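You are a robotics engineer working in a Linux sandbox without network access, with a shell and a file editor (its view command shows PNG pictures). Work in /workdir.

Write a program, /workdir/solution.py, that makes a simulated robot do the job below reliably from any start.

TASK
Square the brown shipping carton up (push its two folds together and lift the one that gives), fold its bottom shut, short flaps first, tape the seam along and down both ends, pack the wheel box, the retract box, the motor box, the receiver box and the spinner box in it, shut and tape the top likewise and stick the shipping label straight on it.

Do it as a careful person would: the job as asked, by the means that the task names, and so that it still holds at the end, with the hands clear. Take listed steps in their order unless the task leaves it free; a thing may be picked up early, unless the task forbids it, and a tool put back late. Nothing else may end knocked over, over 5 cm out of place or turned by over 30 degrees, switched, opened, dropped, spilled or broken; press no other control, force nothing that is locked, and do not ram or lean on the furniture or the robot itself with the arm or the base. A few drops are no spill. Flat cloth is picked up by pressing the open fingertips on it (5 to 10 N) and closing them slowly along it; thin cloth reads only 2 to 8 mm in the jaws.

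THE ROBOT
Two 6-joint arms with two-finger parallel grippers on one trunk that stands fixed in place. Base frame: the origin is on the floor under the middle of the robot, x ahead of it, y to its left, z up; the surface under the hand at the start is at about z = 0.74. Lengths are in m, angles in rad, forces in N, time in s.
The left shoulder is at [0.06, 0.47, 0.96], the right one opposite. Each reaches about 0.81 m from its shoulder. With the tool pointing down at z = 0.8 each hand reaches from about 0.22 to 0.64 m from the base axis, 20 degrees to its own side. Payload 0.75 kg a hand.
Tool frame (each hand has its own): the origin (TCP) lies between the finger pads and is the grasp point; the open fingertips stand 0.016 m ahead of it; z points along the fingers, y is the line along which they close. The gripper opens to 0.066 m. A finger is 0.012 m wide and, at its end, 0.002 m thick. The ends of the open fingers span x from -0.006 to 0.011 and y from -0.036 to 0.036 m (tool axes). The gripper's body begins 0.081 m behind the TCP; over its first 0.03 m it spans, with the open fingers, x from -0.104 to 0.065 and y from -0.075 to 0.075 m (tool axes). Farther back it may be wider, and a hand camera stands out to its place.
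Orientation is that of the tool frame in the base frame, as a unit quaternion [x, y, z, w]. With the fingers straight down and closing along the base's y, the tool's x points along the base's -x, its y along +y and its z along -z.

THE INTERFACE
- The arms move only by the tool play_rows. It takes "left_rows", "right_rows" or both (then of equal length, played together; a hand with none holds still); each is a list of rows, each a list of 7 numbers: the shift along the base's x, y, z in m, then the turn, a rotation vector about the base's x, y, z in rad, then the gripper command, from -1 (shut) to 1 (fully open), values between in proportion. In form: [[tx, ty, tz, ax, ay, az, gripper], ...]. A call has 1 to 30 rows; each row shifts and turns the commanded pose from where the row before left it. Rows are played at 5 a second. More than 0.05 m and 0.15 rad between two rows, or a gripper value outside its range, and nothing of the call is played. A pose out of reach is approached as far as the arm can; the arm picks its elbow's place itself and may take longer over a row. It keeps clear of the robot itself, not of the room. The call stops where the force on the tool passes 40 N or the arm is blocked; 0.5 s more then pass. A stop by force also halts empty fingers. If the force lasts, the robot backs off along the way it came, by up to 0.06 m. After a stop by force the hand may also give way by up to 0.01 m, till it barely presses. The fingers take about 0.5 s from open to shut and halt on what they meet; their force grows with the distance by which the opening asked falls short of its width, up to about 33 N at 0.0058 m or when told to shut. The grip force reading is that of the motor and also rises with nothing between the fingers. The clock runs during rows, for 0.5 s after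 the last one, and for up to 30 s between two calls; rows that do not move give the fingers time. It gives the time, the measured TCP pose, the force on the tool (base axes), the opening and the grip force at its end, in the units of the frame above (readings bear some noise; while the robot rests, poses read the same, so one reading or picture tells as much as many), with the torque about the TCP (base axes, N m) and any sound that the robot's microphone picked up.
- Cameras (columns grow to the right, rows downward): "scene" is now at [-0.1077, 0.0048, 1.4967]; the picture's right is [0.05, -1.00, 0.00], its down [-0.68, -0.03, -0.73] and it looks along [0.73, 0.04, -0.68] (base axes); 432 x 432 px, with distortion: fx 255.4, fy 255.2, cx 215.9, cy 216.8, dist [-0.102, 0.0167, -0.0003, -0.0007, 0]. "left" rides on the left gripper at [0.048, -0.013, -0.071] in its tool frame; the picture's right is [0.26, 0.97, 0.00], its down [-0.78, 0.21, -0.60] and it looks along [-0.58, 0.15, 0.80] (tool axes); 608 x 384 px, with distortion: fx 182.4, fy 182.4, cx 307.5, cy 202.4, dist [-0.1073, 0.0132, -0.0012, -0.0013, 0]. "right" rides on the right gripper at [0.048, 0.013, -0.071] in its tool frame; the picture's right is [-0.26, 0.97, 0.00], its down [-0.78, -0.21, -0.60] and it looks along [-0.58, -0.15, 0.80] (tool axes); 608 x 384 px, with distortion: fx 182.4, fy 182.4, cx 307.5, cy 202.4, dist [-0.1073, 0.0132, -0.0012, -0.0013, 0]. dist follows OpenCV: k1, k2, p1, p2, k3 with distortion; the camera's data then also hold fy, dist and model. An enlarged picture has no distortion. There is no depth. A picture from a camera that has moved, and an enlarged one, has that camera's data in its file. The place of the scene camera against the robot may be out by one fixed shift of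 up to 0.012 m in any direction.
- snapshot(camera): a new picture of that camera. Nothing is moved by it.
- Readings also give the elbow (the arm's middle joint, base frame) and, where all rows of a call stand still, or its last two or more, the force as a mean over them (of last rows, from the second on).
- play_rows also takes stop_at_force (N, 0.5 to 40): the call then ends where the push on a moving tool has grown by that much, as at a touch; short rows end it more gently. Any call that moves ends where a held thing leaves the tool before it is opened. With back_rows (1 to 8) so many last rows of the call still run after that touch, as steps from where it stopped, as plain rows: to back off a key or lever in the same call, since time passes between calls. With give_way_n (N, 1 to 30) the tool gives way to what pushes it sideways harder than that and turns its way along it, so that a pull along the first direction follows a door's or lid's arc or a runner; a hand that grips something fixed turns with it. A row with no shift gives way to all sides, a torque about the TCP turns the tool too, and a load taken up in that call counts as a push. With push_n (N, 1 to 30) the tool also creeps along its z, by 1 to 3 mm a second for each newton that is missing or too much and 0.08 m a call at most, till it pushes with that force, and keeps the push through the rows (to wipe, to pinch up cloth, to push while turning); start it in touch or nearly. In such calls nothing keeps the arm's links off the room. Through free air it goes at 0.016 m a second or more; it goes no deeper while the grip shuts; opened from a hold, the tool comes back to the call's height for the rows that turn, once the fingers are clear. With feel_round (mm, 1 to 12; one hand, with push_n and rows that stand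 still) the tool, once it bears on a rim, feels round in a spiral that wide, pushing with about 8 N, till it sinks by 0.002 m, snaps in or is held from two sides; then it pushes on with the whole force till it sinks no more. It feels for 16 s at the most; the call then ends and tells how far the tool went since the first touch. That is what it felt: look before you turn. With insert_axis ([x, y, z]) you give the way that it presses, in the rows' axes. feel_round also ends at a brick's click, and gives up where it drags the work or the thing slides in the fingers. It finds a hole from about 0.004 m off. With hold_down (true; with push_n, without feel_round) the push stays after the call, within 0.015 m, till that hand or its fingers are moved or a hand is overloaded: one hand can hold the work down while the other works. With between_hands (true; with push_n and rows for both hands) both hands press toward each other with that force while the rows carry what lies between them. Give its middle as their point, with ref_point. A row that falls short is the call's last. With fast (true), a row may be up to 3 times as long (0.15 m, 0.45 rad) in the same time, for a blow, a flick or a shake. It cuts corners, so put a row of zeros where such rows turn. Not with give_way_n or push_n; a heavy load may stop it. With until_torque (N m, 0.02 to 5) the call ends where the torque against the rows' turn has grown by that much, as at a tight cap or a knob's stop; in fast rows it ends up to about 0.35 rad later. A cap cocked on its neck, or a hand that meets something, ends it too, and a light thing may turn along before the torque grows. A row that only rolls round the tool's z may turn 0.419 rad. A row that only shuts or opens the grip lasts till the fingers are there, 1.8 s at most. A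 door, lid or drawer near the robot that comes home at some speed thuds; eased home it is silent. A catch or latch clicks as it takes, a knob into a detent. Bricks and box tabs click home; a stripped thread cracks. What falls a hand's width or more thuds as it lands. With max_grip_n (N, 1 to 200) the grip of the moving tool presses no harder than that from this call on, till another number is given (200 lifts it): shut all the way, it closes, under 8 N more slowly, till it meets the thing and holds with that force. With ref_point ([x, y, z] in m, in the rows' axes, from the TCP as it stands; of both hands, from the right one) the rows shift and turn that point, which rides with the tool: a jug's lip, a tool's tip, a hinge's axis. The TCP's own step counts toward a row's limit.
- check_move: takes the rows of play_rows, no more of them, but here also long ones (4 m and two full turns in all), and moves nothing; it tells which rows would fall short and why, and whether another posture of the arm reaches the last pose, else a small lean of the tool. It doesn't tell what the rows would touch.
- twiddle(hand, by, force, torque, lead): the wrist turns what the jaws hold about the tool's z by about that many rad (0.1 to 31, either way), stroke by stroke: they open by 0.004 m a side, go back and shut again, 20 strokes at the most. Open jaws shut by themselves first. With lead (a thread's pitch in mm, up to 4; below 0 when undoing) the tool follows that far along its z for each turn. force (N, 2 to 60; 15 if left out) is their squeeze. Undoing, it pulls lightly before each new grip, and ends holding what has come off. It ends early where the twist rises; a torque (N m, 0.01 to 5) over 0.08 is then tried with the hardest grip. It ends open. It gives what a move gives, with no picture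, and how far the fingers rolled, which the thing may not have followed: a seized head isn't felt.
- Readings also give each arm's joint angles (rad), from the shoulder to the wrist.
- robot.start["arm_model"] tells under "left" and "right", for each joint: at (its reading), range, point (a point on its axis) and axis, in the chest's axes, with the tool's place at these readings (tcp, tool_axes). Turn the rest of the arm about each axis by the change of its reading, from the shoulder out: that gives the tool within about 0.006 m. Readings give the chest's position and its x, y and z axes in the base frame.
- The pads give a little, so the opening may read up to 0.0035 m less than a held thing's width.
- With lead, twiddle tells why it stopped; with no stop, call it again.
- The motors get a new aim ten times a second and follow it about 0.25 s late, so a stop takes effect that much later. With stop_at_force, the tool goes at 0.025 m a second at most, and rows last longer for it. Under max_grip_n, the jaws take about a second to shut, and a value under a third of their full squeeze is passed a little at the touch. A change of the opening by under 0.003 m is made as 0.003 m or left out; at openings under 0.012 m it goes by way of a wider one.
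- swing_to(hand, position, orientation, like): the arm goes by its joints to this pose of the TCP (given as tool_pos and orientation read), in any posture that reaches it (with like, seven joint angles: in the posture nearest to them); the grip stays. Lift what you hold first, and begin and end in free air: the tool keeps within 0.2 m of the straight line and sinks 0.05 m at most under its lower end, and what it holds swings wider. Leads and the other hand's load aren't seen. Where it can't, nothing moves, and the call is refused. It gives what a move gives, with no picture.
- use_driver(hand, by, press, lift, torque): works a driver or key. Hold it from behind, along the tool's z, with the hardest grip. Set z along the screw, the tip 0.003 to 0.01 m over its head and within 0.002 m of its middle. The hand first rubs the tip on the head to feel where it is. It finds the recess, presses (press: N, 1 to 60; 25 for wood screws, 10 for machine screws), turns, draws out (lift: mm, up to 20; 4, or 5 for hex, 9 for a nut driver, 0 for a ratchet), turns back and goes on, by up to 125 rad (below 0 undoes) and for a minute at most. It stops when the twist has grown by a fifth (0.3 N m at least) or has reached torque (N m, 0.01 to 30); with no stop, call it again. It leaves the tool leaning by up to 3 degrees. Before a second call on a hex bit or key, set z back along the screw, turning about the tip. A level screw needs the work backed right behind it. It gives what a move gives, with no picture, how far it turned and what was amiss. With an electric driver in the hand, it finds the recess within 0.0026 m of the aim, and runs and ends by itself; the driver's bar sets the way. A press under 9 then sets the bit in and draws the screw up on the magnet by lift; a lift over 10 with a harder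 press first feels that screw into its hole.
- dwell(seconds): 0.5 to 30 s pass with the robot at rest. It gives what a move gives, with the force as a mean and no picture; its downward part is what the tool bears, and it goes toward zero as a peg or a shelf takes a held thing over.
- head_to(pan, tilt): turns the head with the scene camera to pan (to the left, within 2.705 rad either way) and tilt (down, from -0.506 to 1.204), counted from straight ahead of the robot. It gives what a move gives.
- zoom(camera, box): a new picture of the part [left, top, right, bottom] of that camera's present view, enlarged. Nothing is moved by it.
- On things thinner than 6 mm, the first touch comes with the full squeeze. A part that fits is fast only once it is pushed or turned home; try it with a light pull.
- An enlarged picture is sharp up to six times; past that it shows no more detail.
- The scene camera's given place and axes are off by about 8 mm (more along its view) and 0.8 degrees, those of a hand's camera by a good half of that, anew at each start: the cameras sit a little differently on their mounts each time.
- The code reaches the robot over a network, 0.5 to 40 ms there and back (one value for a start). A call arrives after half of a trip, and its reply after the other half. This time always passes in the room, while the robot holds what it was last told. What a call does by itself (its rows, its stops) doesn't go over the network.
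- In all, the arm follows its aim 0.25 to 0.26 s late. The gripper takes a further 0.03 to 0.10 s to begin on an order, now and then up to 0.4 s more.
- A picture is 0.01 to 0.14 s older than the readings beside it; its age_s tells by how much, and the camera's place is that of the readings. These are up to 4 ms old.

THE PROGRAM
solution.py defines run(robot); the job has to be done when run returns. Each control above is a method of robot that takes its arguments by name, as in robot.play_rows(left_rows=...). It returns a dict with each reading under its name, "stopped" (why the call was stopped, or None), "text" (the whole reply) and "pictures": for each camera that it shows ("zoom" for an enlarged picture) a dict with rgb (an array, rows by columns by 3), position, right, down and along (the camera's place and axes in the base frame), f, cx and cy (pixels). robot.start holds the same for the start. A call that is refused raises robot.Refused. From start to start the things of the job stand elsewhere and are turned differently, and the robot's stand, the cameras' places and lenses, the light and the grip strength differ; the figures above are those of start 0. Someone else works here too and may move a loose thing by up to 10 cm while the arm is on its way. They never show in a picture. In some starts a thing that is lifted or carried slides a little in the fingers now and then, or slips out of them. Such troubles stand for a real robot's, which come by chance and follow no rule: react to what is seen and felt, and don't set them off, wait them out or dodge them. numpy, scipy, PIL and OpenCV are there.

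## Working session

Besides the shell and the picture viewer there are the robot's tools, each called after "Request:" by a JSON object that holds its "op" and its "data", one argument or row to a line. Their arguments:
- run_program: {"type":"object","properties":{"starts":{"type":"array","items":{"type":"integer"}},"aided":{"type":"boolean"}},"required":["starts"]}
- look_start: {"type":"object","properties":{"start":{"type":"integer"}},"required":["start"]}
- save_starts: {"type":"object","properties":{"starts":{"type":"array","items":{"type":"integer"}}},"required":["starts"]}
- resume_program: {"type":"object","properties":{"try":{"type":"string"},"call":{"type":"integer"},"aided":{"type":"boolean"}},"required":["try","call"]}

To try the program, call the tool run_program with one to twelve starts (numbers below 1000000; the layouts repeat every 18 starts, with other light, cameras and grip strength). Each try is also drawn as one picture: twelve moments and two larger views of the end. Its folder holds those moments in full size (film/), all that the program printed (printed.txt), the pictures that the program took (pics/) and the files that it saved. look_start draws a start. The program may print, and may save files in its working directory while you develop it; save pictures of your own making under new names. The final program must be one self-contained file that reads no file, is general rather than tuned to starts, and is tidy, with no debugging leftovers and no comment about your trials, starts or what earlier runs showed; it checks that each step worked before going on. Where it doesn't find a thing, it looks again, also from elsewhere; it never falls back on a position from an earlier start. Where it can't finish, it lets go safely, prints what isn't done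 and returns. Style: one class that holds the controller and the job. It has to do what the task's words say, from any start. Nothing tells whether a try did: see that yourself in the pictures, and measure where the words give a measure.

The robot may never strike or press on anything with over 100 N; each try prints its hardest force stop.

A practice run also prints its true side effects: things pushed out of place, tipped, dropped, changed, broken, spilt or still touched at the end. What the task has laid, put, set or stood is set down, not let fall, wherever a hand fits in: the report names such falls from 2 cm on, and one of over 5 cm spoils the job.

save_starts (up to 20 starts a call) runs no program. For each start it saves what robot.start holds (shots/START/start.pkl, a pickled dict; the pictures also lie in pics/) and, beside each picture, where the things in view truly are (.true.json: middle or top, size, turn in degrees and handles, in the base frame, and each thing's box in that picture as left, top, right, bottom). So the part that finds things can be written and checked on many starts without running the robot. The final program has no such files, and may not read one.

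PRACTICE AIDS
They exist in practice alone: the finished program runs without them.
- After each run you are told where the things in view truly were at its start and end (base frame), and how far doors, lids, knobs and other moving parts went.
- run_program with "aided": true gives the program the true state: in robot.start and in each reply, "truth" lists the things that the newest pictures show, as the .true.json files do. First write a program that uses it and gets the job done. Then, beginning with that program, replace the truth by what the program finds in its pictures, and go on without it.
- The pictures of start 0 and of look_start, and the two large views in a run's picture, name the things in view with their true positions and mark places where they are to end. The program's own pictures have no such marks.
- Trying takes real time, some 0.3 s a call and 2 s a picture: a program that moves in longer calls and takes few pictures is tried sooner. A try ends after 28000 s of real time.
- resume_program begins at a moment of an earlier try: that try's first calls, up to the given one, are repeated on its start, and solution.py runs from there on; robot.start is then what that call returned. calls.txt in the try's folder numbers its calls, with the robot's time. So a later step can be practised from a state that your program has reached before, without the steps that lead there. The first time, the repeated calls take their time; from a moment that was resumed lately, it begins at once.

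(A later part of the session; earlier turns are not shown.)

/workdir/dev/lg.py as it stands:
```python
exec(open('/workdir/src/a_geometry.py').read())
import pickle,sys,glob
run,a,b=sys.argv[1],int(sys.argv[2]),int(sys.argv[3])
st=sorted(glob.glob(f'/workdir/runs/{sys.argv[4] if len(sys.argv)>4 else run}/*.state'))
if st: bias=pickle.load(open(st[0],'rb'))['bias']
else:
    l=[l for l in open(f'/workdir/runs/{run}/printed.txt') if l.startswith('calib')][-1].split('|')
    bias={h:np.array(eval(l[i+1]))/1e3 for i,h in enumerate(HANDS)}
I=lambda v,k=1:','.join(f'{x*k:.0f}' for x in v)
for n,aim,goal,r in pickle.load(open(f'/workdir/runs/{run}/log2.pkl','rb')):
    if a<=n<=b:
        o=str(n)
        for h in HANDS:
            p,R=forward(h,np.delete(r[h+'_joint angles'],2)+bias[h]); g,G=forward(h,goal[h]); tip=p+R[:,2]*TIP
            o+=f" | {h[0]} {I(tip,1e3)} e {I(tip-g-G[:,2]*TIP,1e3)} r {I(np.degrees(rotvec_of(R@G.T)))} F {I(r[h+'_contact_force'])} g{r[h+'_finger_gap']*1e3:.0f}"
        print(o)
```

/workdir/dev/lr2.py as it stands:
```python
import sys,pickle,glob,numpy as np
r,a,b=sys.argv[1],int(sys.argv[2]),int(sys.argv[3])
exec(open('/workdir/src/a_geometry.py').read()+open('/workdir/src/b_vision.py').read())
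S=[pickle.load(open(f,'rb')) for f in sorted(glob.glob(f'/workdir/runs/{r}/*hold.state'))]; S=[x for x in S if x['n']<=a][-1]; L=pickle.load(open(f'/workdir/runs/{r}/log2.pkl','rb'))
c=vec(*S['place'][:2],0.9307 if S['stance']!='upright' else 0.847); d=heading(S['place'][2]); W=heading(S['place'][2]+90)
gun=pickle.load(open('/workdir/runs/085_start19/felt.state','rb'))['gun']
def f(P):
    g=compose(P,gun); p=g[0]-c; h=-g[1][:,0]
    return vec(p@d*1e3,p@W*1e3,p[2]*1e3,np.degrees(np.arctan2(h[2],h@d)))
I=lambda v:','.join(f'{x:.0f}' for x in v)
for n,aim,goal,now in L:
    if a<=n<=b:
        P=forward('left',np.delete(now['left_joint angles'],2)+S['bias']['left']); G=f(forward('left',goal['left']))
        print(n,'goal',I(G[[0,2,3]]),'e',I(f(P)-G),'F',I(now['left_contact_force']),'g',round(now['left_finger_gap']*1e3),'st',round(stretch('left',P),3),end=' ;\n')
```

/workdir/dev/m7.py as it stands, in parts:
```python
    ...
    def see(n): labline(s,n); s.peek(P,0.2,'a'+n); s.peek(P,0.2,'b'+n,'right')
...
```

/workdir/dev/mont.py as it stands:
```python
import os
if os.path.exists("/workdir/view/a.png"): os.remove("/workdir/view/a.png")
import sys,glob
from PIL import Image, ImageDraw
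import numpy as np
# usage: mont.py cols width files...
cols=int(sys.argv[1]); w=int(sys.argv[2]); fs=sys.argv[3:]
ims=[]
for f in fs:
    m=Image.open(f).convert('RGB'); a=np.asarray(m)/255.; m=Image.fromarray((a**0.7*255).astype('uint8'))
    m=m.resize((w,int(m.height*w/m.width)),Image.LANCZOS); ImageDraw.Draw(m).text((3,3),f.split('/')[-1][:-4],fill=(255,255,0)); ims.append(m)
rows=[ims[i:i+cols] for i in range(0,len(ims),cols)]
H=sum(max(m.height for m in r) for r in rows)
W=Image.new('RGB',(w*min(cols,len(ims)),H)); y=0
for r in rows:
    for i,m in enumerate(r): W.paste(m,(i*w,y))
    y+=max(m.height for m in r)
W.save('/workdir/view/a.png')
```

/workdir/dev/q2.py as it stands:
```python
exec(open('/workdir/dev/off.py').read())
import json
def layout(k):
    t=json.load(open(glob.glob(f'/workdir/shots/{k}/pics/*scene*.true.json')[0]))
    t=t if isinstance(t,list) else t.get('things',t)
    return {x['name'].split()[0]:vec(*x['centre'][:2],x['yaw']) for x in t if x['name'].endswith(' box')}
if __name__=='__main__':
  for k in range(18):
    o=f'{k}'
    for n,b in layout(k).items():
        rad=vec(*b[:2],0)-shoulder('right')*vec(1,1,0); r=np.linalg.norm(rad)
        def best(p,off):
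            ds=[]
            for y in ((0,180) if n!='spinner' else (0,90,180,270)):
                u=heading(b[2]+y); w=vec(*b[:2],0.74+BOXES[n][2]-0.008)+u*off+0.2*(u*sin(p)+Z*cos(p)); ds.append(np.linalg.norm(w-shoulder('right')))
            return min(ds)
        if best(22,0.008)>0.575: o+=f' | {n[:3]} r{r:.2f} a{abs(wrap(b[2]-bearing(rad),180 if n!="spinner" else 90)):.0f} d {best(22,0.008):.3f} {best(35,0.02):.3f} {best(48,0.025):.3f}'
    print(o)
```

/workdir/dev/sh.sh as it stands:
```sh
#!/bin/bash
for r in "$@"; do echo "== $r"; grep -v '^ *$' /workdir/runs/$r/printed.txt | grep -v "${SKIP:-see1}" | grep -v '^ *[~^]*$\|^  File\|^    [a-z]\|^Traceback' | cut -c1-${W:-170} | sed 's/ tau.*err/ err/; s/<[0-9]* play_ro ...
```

```bash
cd /workdir; python3 dev/mont.py 4 384 runs/091_start42/fit029.jpg runs/091_start46/fit032.jpg runs/091_start45/pics/404_scene.png runs/091_start45/pics/412_scene.png runs/091_start45/pics/406_right.png runs/091_start45/pics/408_right.png runs/091_start45/pics/410_right.png runs/091_start45/fit045.jpg; sed -n 1,75p src/b_vision.py; grep -n -A16 'def likeness' src/b_vision.py
```

```text
# Carton: half its inner length, width and height, the flaps' length and the board's thickness.
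LONG, WIDE, TALL, FLAP, BOARD = 0.12, 0.085, 0.0467, 0.085, 0.004
DIAGONAL = bearing(vec(LONG + BOARD, WIDE + BOARD))
BOXES = {'wheel': vec(0.085, 0.054, 0.03), 'retract': vec(0.08, 0.048, 0.032), 'motor': vec(0.075, 0.054, 0.04),
         'receiver': vec(0.066, 0.044, 0.024), 'spinner': vec(0.056, 0.054, 0.042)}
LABEL = vec(0.114, 0.076, 0.0004)
LABEL_LEVEL = TABLE + 0.075
LABEL_GRASP = tip_at(X * (0.014 - LABEL[0] / 2), turn(Z, -30) @ frame(X, y=Z))
ROLL = vec(-0.1085, 0.058, 0)
GUN_CENTRE, GUN_WEIGHT = vec(-0.12, 0.045, 0), 3.5
GUN_PINCH, GUN_LEAN = vec(-0.19, 0.0335, -0.016), 42
CARD_RGB = vec(0.6, 0.47, 0.32)

# Colours: hue and its spread in degrees, least and most saturation, least brightness.
COLOURS = {'warm': (31, 22, 0.2, 0.7, 0.2), 'carton': (31, 11, 0.3, 0.64, 0.08), 'tape': (34, 9, 0.62, 1.1, 0.12), 'gun': (3, 12, 0.27, 1.1, 0.12),
           'wheel': (48, 8, 0.55, 1.1, 0.2), 'retract': (40, 100, -1, 0.17, 0.27), 'motor': (219, 10, 0.48, 1.1, 0.08),
           'receiver': (140, 30, 0.27, 1.1, 0.08), 'spinner': (3, 12, 0.45, 1.1, 0.12), 'label': (40, 100, -1, 0.17, 0.55)}
FINGERS = np.array([[[x, y * side, z] for xs, ys, z in (((-0.003, 0.009), (0.033, 0.035), 0.015),
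                                                        ((-0.006, 0.0155), (0.033, 0.044), -0.013))
                     for x in xs for y in ys] for side in (-1, 1)])
CUBE = np.array([[i, j, k] for i in (-0.5, 0.5) for j in (-0.5, 0.5) for k in (-0.5, 0.5)])


def block(middle, *edges):
    return middle + CUBE @ np.array(edges)


def slab(start, end, rise, thickness):
    """A board that stands on the line from start to end."""
    return block((start + end + rise + thickness) / 2, end - start, rise, thickness)


def disc(middle, radius, height):
    return np.array([middle + heading(a) * radius + Z * height * k for a in range(0, 360, 15) for k in (-0.5, 0.5)])


def placed(pose, solids):
    return pose[0] + solids @ pose[1].T


def flat_pose(x, y, yaw, z):
    return vec(x, y, z), turn(Z, yaw)


def gun_layers():
    """The tape gun's coloured parts: origin in the roller, z along it, the handle towards -x."""
    handle = np.tile(block(vec(-0.2355, 0.0335, 0), X * 0.121, Y * 0.022, Z * 0.028), (6, 1))
    ribbon = np.tile(slab(vec(-0.06, 0.085, -0.024), vec(-0.006, -0.008, -0.024), Z * 0.048, X * 0.001), (6, 1))
    return [(np.array([handle, disc(ROLL + Z * 0.025, 0.038, 0.001)]), ['gun']),
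            (np.array([handle, disc(ROLL, 0.055, 0.048), ribbon]), ['gun', 'tape'])]


def gun_grasp(lay, lean=GUN_LEAN):
    """The hand's pose on the gun that lies thus."""
    return compose(lay, tip_at(GUN_PINCH, leaning(-X * lean, x=X)))


def box_layers(name):
    return [(CUBE[None] * BOXES[name], [name])]


def label_solids(droop):
    """The label in three parts, hanging from its -x end."""
    parts = [turn(Y, droop * k) @ X * LABEL[0] / 3 for k in (0, 1, 1.3)]
    ends = np.cumsum([-X * LABEL[0] / 2] + parts, axis=0)
    return np.array([block(end + part / 2, part, Y * LABEL[1], Z * LABEL[2]) for end, part in zip(ends, parts)])


def carton_solids(shear, upper, lower):
    """Walls and flaps, x along the seam and z along the tube. Flaps go right, far, left, near; 90 is shut."""
    across = heading(shear) * WIDE
    corners = [-X * LONG - across, X * LONG - across, X * LONG + across, -X * LONG + across]
    solids = []
    for i, (a, b) in enumerate(zip(corners, corners[1:] + corners[:1])):
        along = unit(b - a)
126:def likeness(view, *colours, dark=0):
127-    """1 where the view has one of the colours, `dark` where the dark robot may hide them, -1 elsewhere."""
128-    h, s, v = view['hsv']
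129-    like = np.where((s < 0.3) & (v < 0.26) | (v < 0.08), dark, -1).astype(np.float32)
130-    for hue, spread, pale, rich, dim in (COLOURS[c] for c in colours):
131-        like[(np.abs(wrap(h - hue)) < spread) & (s > pale) & (s < rich) & (v > dim)] = 1
132-    return like
133-
134-
135-def paint(drawing, shape):
136-    cover = np.zeros(shape, np.uint8)
137-    for solid in np.clip(drawing * 16, -1e6, 1e6).astype(np.int32):
138-        cv2.fillConvexPoly(cover, cv2.convexHull(solid), 1, shift=4)
139-    return cover
140-
141-
142-def sample(image, pixels):
```

View /workdir/view/a.png

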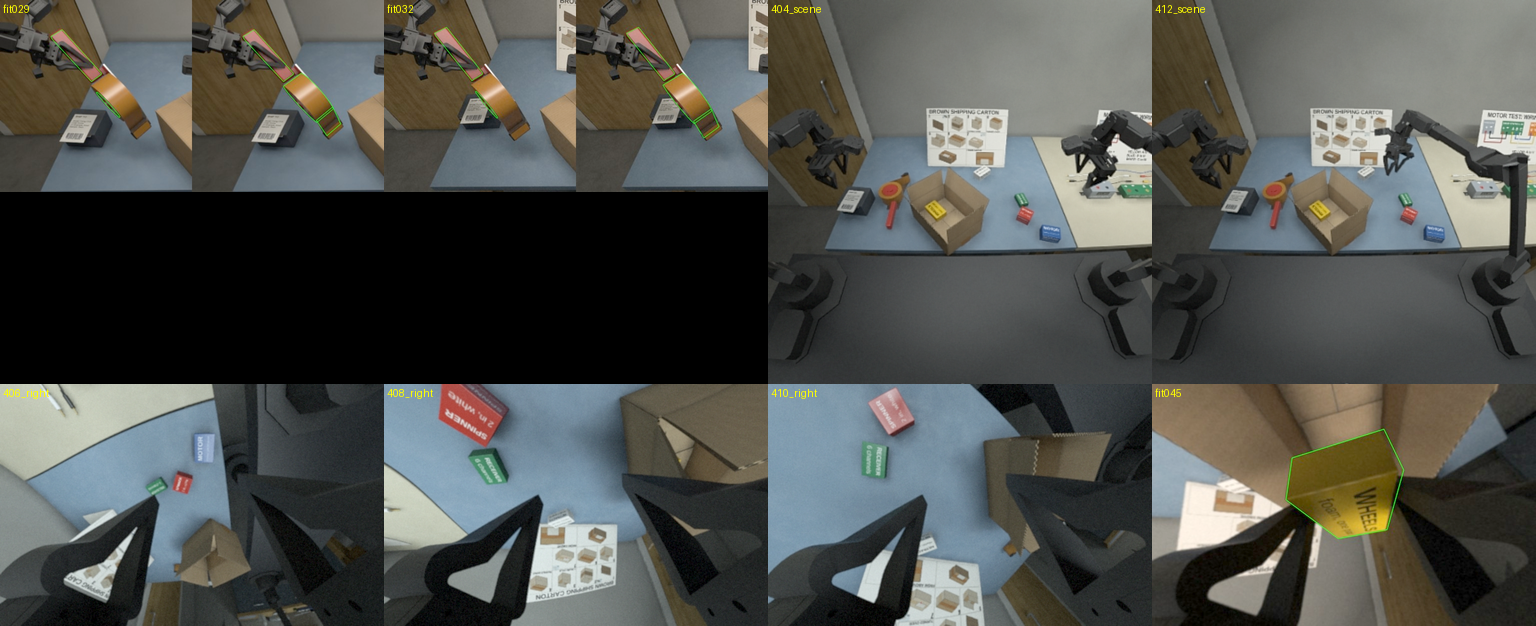

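```bash
cd /workdir; python3 dev/lg.py 091_start40 240 244 | sed 's/| r .*//'; python3 dev/lg.py 091_start44 238 246 | sed 's/| r .*//'; for s in 36 41 44; do echo == $s; grep -v '^ *$' runs/091_start$s/printed.txt | sed -n '/SAVED 2.fold/,$p' | grep 'heard\|SAVED' | sed 's/ play_rows> heard://; s/^ *//' | tr '\n' ' ' | cut -c1-900; echo; done; cat runs/091_start36/../091_start36/calls.txt | sed -n '645,653p' | cut -c1-100; python3 dev/lr2.py 091_start36 638 656; sed -n '/^def fit/,/^def [a-z]*(.*):$/p' src/b_vision.py
```

```text
240 | l 372,275,1168 e 1,-3,1 r -0,1,-1 F 4,-2,-3 g22 
241 | l 371,275,1168 e 0,-3,1 r -0,1,-1 F 4,-1,-3 g22 
242 | l 292,300,1063 e -0,0,1 r 1,2,-1 F -6,4,-7 g22 
243 | l 380,295,929 e -30,4,164 r -3,47,0 F -3,1,-1 g0 
244 | l 414,293,772 e 4,3,7 r 0,-1,0 F 2,-1,3 g0 
238 | l 295,309,1067 e 0,0,5 r 2,2,-0 F -7,3,-8 g22 
239 | l 379,314,772 e 0,6,7 r 1,1,2 F 2,-1,-1 g22 
240 | l 377,313,758 e -2,5,5 r 1,1,2 F -4,2,3 g22 
241 | l 379,310,754 e 0,2,1 r -0,0,1 F 1,0,9 g22 
242 | l 378,311,752 e -1,3,-1 r -0,0,1 F 0,1,2 g56 
243 | l 377,310,908 e -2,2,5 r 1,1,0 F 0,-1,-4 g56 
244 | l 328,381,1048 e -2,1,4 r -0,2,0 F 0,-1,-5 g66 
== 36
SAVED 20fold 593 t 689 SAVED 21hold 603 t 701 <625 rip <635 rip <641 rip <642 rip <643 rip, rip <644 rip, rip <648 rip <650 rip <651 snap, rip <653 rip <655 snap SAVED 22tape 670 t 801 SAVED 23hold 679 t 813 <701 rip <704 rip <710 rip <717 rip <718 rip <719 rip, rip <720 rip, rip <721 rip <724 rip <726 rip <728 snap, rip <732 snap SAVED 24tape 748 t 914 SAVED 25stick 797 t 976 

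== 41

== 44
SAVED 20fold 553 t 654 SAVED 21hold 562 t 666 <585 rip <587 rip <588 rip <600 rip <601 rip <602 rip, rip <603 rip, rip <604 rip <607 rip <610 rip <612 snap, rip <614 snap SAVED 22tape 627 t 764 SAVED 23stick 676 t 827 

645 761.6 s play_rows
646 763.1 s play_rows
647 764.6 s play_rows
648 765.6 s play_rows
649 766.3 s play_rows
650 767.2 s play_rows
651 768.1 s play_rows
652 768.9 s play_rows
653 770.4 s play_rows
638 goal -104,12,102 e -4,4,-4,-1 F -1,-2,0 g 22 st 0.511 ;
639 goal -104,12,102 e -4,4,-3,-1 F -1,-2,-0 g 22 st 0.511 ;
640 goal -104,12,102 e -4,4,-3,-1 F 0,-2,-1 g 22 st 0.511 ;
641 goal -86,9,100 e 2,1,-3,0 F 0,-9,7 g 22 st 0.502 ;
642 goal -46,7,90 e 2,2,-0,0 F 1,-6,8 g 22 st 0.474 ;
643 goal 29,7,75 e -6,0,1,-1 F -3,1,6 g 22 st 0.465 ;
644 goal 94,8,50 e -2,2,-6,-1 F -9,0,1 g 22 st 0.511 ;
645 goal 124,15,40 e -1,5,-13,-0 F -10,2,-1 g 22 st 0.546 ;
646 goal 139,5,32 e -3,4,-11,-0 F -14,2,-4 g 22 st 0.566 ;
647 goal 140,-10,24 e -7,4,-2,-2 F -15,1,-2 g 22 st 0.579 ;
648 goal 136,-12,20 e -9,3,-2,-1 F -12,4,-2 g 22 st 0.582 ;
649 goal 127,-16,20 e -4,5,-8,-2 F 22,2,-8 g 22 st 0.577 ;
650 goal 123,-26,20 e -2,6,-7,-2 F 22,2,-9 g 22 st 0.573 ;
651 goal 121,-36,20 e -0,6,-8,-1 F 10,3,-4 g 23 st 0.57 ;
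652 goal 120,-44,20 e -1,5,1,-1 F -7,6,-3 g 23 st 0.57 ;
653 goal 119,-45,32 e -3,7,-8,-2 F 18,2,-9 g 23 st 0.546 ;
654 goal 119,-45,38 e -4,6,-8,-2 F 17,-0,-7 g 23 st 0.533 ;
655 goal 119,-45,44 e -5,6,-8,-1 F 15,-1,-6 g 23 st 0.521 ;
656 goal 169,-42,55 e -9,4,-10,-2 F 7,-2,-8 g 23 st 0.528 ;
def fit(draw, x, guess, spread, views, likes, reaches):
    """The parameters that lay the outlines on the edges, and the share of the outlines that then has an edge."""
    for reach in reaches:
        traces = [trace(*seen, reach) for seen in zip(views, likes, draw(x))]

        def errors(x):
            gaps = [((d[k, i] * (1 - t) + d[k, j] * t - edges) * normals).sum(1)
                    for d, ((k, i, j, t, normals, edges), _) in zip(draw(x), traces)]
            gaps = np.concatenate(gaps)
            return np.r_[gaps / (1 + (3 * gaps / reach) ** 2) ** 0.25, 2 * (x - guess) / spread]

        result = least_squares(errors, x, x_scale=spread, max_nfev=6)
        x = result.x
    near = np.abs(result.fun[:-len(x)]) < 1.3
    return x, near.sum() / max(20, sum(count for _, count in traces))
```

```bash
cd /workdir; python3 dev/lg.py 091_start47 435 446 | sed 's/| l.*| r/r/'; cat dev/p1.py | head -30; for r in 089 091; do for d in runs/${r}_start*; do python3 - $d <<'E'
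import sys,re
t=open(sys.argv[1]+'/printed.txt').read()
P=[(int(n),c,list(map(int,p.split(',')))) for n,c,p in re.findall(r'\[(\d+)\] f\d+ see(\d) q\S+ (\S+)',t)]
for a,b in zip(P,P[1:]):
    if b[1]=='1' and b[0]-a[0]<=8 and max(abs(a[2][0]-b[2][0]),abs(a[2][1]-b[2][1]))>12 and a[0]>33 and b[0]-a[0]<5: print(sys.argv[1],a,b)
E
done; done; grep -c calib runs/0{89,91}_start*/printed.txt | grep -v ':2'
```

```text
437 r 693,-146,824 e -4,1,-15 r -2,1,-0 F -14,-7,1 g0
438 r 692,-149,762 e -5,-1,-15 r -1,1,-0 F 0,-2,2 g0
439 r 691,-149,763 e -6,-1,-14 r -1,1,0 F 4,2,-2 g0
440 r 694,-149,770 e -2,-1,-7 r -0,0,-0 F 18,10,-5 g0
441 r 690,-150,757 e -6,-3,-12 r -0,1,0 F -9,-3,3 g0
442 r 625,-187,751 e -9,-7,-19 r -1,3,-1 F 12,5,-5 g0
443 r 629,-178,870 e -5,2,-17 r -2,1,-0 F 1,1,-5 g0
444 r 329,-376,1044 e -1,4,0 r 0,0,0 F 4,2,2 g66
def boxline(s,name,tag='',snap=True):
    if snap: s.look('scene')
    t=s.T.get(name+' box')
    if not t: return
    c,d,W=s.axes(); p=vec(*t['centre'])
    print(f"[{s.n}] {tag} {name} {I(p,1e3)} yaw {t['yaw']} tilt {t['tilt']} | s,w {I([(p-c)@d,(p-c)@W],1e3)} age {s.n-t['n']} g {s.gap('right')*1e3:.0f} hand {I(s.pose('right')[0],1e3)} e {I(s.miss('right')[:3],1e3)} T {I(s.trim['right'],1e3)}")
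_fb=Dev.fit_box
def fb(s,name,view,g,sp):
    x,q=_fb(s,name,view,g,sp); t=s.T.get(name+' box')
    if t: print(f"   f{_K[0]} {name} {view['camera']} q{q:.2f} err {I(x[:2]-t['centre'][:2],1e3)} {wrap(x[2]-t['yaw'],90):.0f} z {(x[3]-t['centre'][2])*1e3:.0f}")
    return x,q
Dev.fit_box=fb
if DRY:
    exec(open('/workdir/dev/q2.py').read().split('\n',1)[1].split("if __name")[0].replace('import json','import json,glob')); L=layout(5); L['receiver'][0]=0.5
    Dev.find_box=lambda s,n:np.r_[L[n],TABLE+BOXES[n][2]/2]; Dev.gap=lambda s,h:(0.05 if h=="right" else 0.022) if s.jaws[h]<0 else 0.066; BOXES={k:np.r_[v[0],0.05,v[2]] for k,v in BOXES.items()}
if DRY: Dev.find_label=lambda s:flat_pose(0.52,0.465,0,0.815)
def labline(s,tag=''):
    s.look('scene'); t=s.T.get('shipping label'); c,d,W=s.axes()
    if t: p=vec(*t['centre'])-c; print(f"[{s.n}] {tag} label s,w,z {I([p@d,p@W,p[2]-s.top()],1e3)} yaw {wrap(t['yaw']+90-s.place[2],180):.0f} tilt {t['tilt']} ft {t.get('foot_top_z')} age {s.n-t['n']} e {I(s.miss('left')[:3],1e3)} F {I(s.now['left_contact_force'])}")
runs/089_start31 (63, '1', [401, -4, 98, 2]) (67, '1', [398, -21, 99, 2])
runs/089_start25/printed.txt:3
```

```bash
cd /workdir; sed -n '/^def project/,/^def likeness/p' src/b_vision.py; sed -n '/^def sample/,/^def trace/p' src/b_vision.py; grep -n -A12 '^def carton_pose' src/b_vision.py; grep -n on_level src/*.py; cat dev/dry.py
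```

```text
def project(view, points):
    seen = (points - view['pose'][0]) @ view['pose'][1]
    return view['centre'] + view['f'] * seen[..., :2] / np.maximum(seen[..., 2:], 0.01)


def on_level(view, pixels, z):
    """Where the rays through the pixels meet the level z."""
    flat = (pixels - view['centre']) / view['f']
    rays = np.concatenate([flat, np.ones_like(flat[..., :1])], -1) @ view['pose'][1].T
    return view['pose'][0] + rays * (z - view['pose'][0][2]) / np.minimum(rays[..., 2:], -1e-3)


def likeness(view, *colours, dark=0):
def sample(image, pixels):
    return map_coordinates(image, [pixels[..., 1], pixels[..., 0]], order=1)


def trace(view, like, drawing, reach):
85:def carton_pose(stance, x, y, seam, shear):
86-    """Lying, its upper flaps point to the left of the way `seam`; on stilts, it stands on its lower flaps."""
87-    if stance == 'lying':
88-        return vec(x, y, TABLE + BOARD + WIDE * sin(shear)), turn(Z, seam) @ turn(X, -90)
89-    return vec(x, y, TABLE + TALL + BOARD + (FLAP if stance == 'on stilts' else BOARD)), turn(Z, seam)
90-
91-
92-def make_view(picture, gain):
93-    rgb, f = picture['rgb'], vec(picture['f'], picture.get('fy', picture['f']))
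94-    centre = vec(picture['cx'], picture['cy'])
95-    if picture.get('dist') is not None:
96-        rgb = cv2.undistort(rgb, np.array([[f[0], 0, centre[0]], [0, f[1], centre[1]], Z]), np.array(picture['dist']))
97-    axes = np.column_stack([picture['right'], picture['down'], picture['along']])
src/b_vision.py:119:def on_level(view, pixels, z):
src/d_sight.py:85:            points = on_level(view, outline[:, 0].astype(float), z)[:, :2]
# kinematic dry run of solution.py: ideal tracking, static truth
import sys,runpy,pickle,numpy as np,os
sys.path.insert(0,'/workdir/dev'); import base
from scipy.spatial.transform import Rotation as Rot
from scipy.spatial import cKDTree
os.makedirs('/tmp/dry_start5',exist_ok=True); os.chdir('/tmp/dry_start5')
G=runpy.run_path('/workdir/solution.py'); ik,fk,margin=base.ik,base.fk,base.margin
class Mock:
    Refused=RuntimeError
    def __init__(m,path):
        st=pickle.load(open('/workdir/shots/5/start.pkl','rb')); m.pics=st['pictures']; m.r={k:v for k,v in st.items()}; d={}
        if path: d=pickle.load(open('/workdir/runs/'+path+'.state','rb')); m.r.update(d.get('r',d.get('now')))
        globals()['d0']=d; m.start=dict(m.r); m.n=d.get('n',0); m.worst=(9,0)
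        m.aim=d.get('aim') or {h:(np.array(m.r[h+'_tool_pos']),Rot.from_quat(m.r[h+'_orientation']).as_matrix()) for h in('left','right')}
    def rep(m,**k): m.n+=1; return dict(m.r,text='',stopped=None,**k)
    def put(m,h,p,R,near=None):
        m.aim[h]=p,R
        q=np.delete(m.r[h+'_joint angles'],2) if near is None else near; c=ik(h,p,R)
        if not c: P('DRY unreachable',m.n,h,p); return
        q2=min(c,key=lambda x:np.abs(x-q).sum())
        if margin(q2)<0.03 or (near is None and np.abs(q2-q).max()>0.7): P('DRY',m.n,h,'q',q.round(2),q2.round(2))
        m.r[h+'_joint angles']=list(np.insert(q2,2,0)); m.r[h+'_tool_pos']=list(p); m.r[h+'_orientation']=list(Rot.from_matrix(R).as_quat())
    def check(m):
        Q={h:base.armpts(h,np.delete(m.r[h+'_joint angles'],2)+(d0.get('bias') or {h:0})[h],m.r[h+'_finger_gap']) for h in('left','right')}
        d=cKDTree(Q['left']).query(Q['right'])[0].min()
        if d<0.025 and (m.worst[0]>d+0.005 or m.worst[1]<m.n-3): P('DRY near',m.n,round(d,3)); m.worst=(d,m.n)
    def play_rows(m,**k):
        for i in range(30):
            for h,r in [(h,k[h+'_rows'][i]) for h in('left','right') if len(k.get(h+'_rows',[]))>i]:
                if np.linalg.norm(r[:3])>0.05 or np.linalg.norm(r[3:6])>0.15: P('DRY long row',m.n,h,np.round(r,3))
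                m.put(h,m.aim[h][0]+r[:3],Rot.from_rotvec(r[3:6]).as_matrix()@m.aim[h][1])
                m.r[h+'_finger_gap']=max(0.004,(r[6]+1)*0.033)
                m.check()
        return m.rep()
    def swing_to(m,hand,position,orientation,like): m.put(hand,np.array(position),Rot.from_quat(orientation).as_matrix(),np.delete(like,2)); return m.rep()
    def snapshot(m,camera): return dict(m.rep(),pictures={camera:m.pics[camera]})
    def zoom(m,camera,box): return dict(m.rep(),pictures={'zoom':m.pics[camera]})
    def __getattr__(m,n): return lambda **k:m.rep()
import builtins; P=builtins.print
builtins.print=lambda *a,**k: P(*a,**k) if a and str(a[0]).startswith('DRY') else None
m=Mock(sys.argv[1] if len(sys.argv)>1 else None); G['main'].__globals__['learn_off']=True
G['Packer'].learn_load=lambda s,h:None
G['run'](m); P('dry ok',m.n)
```

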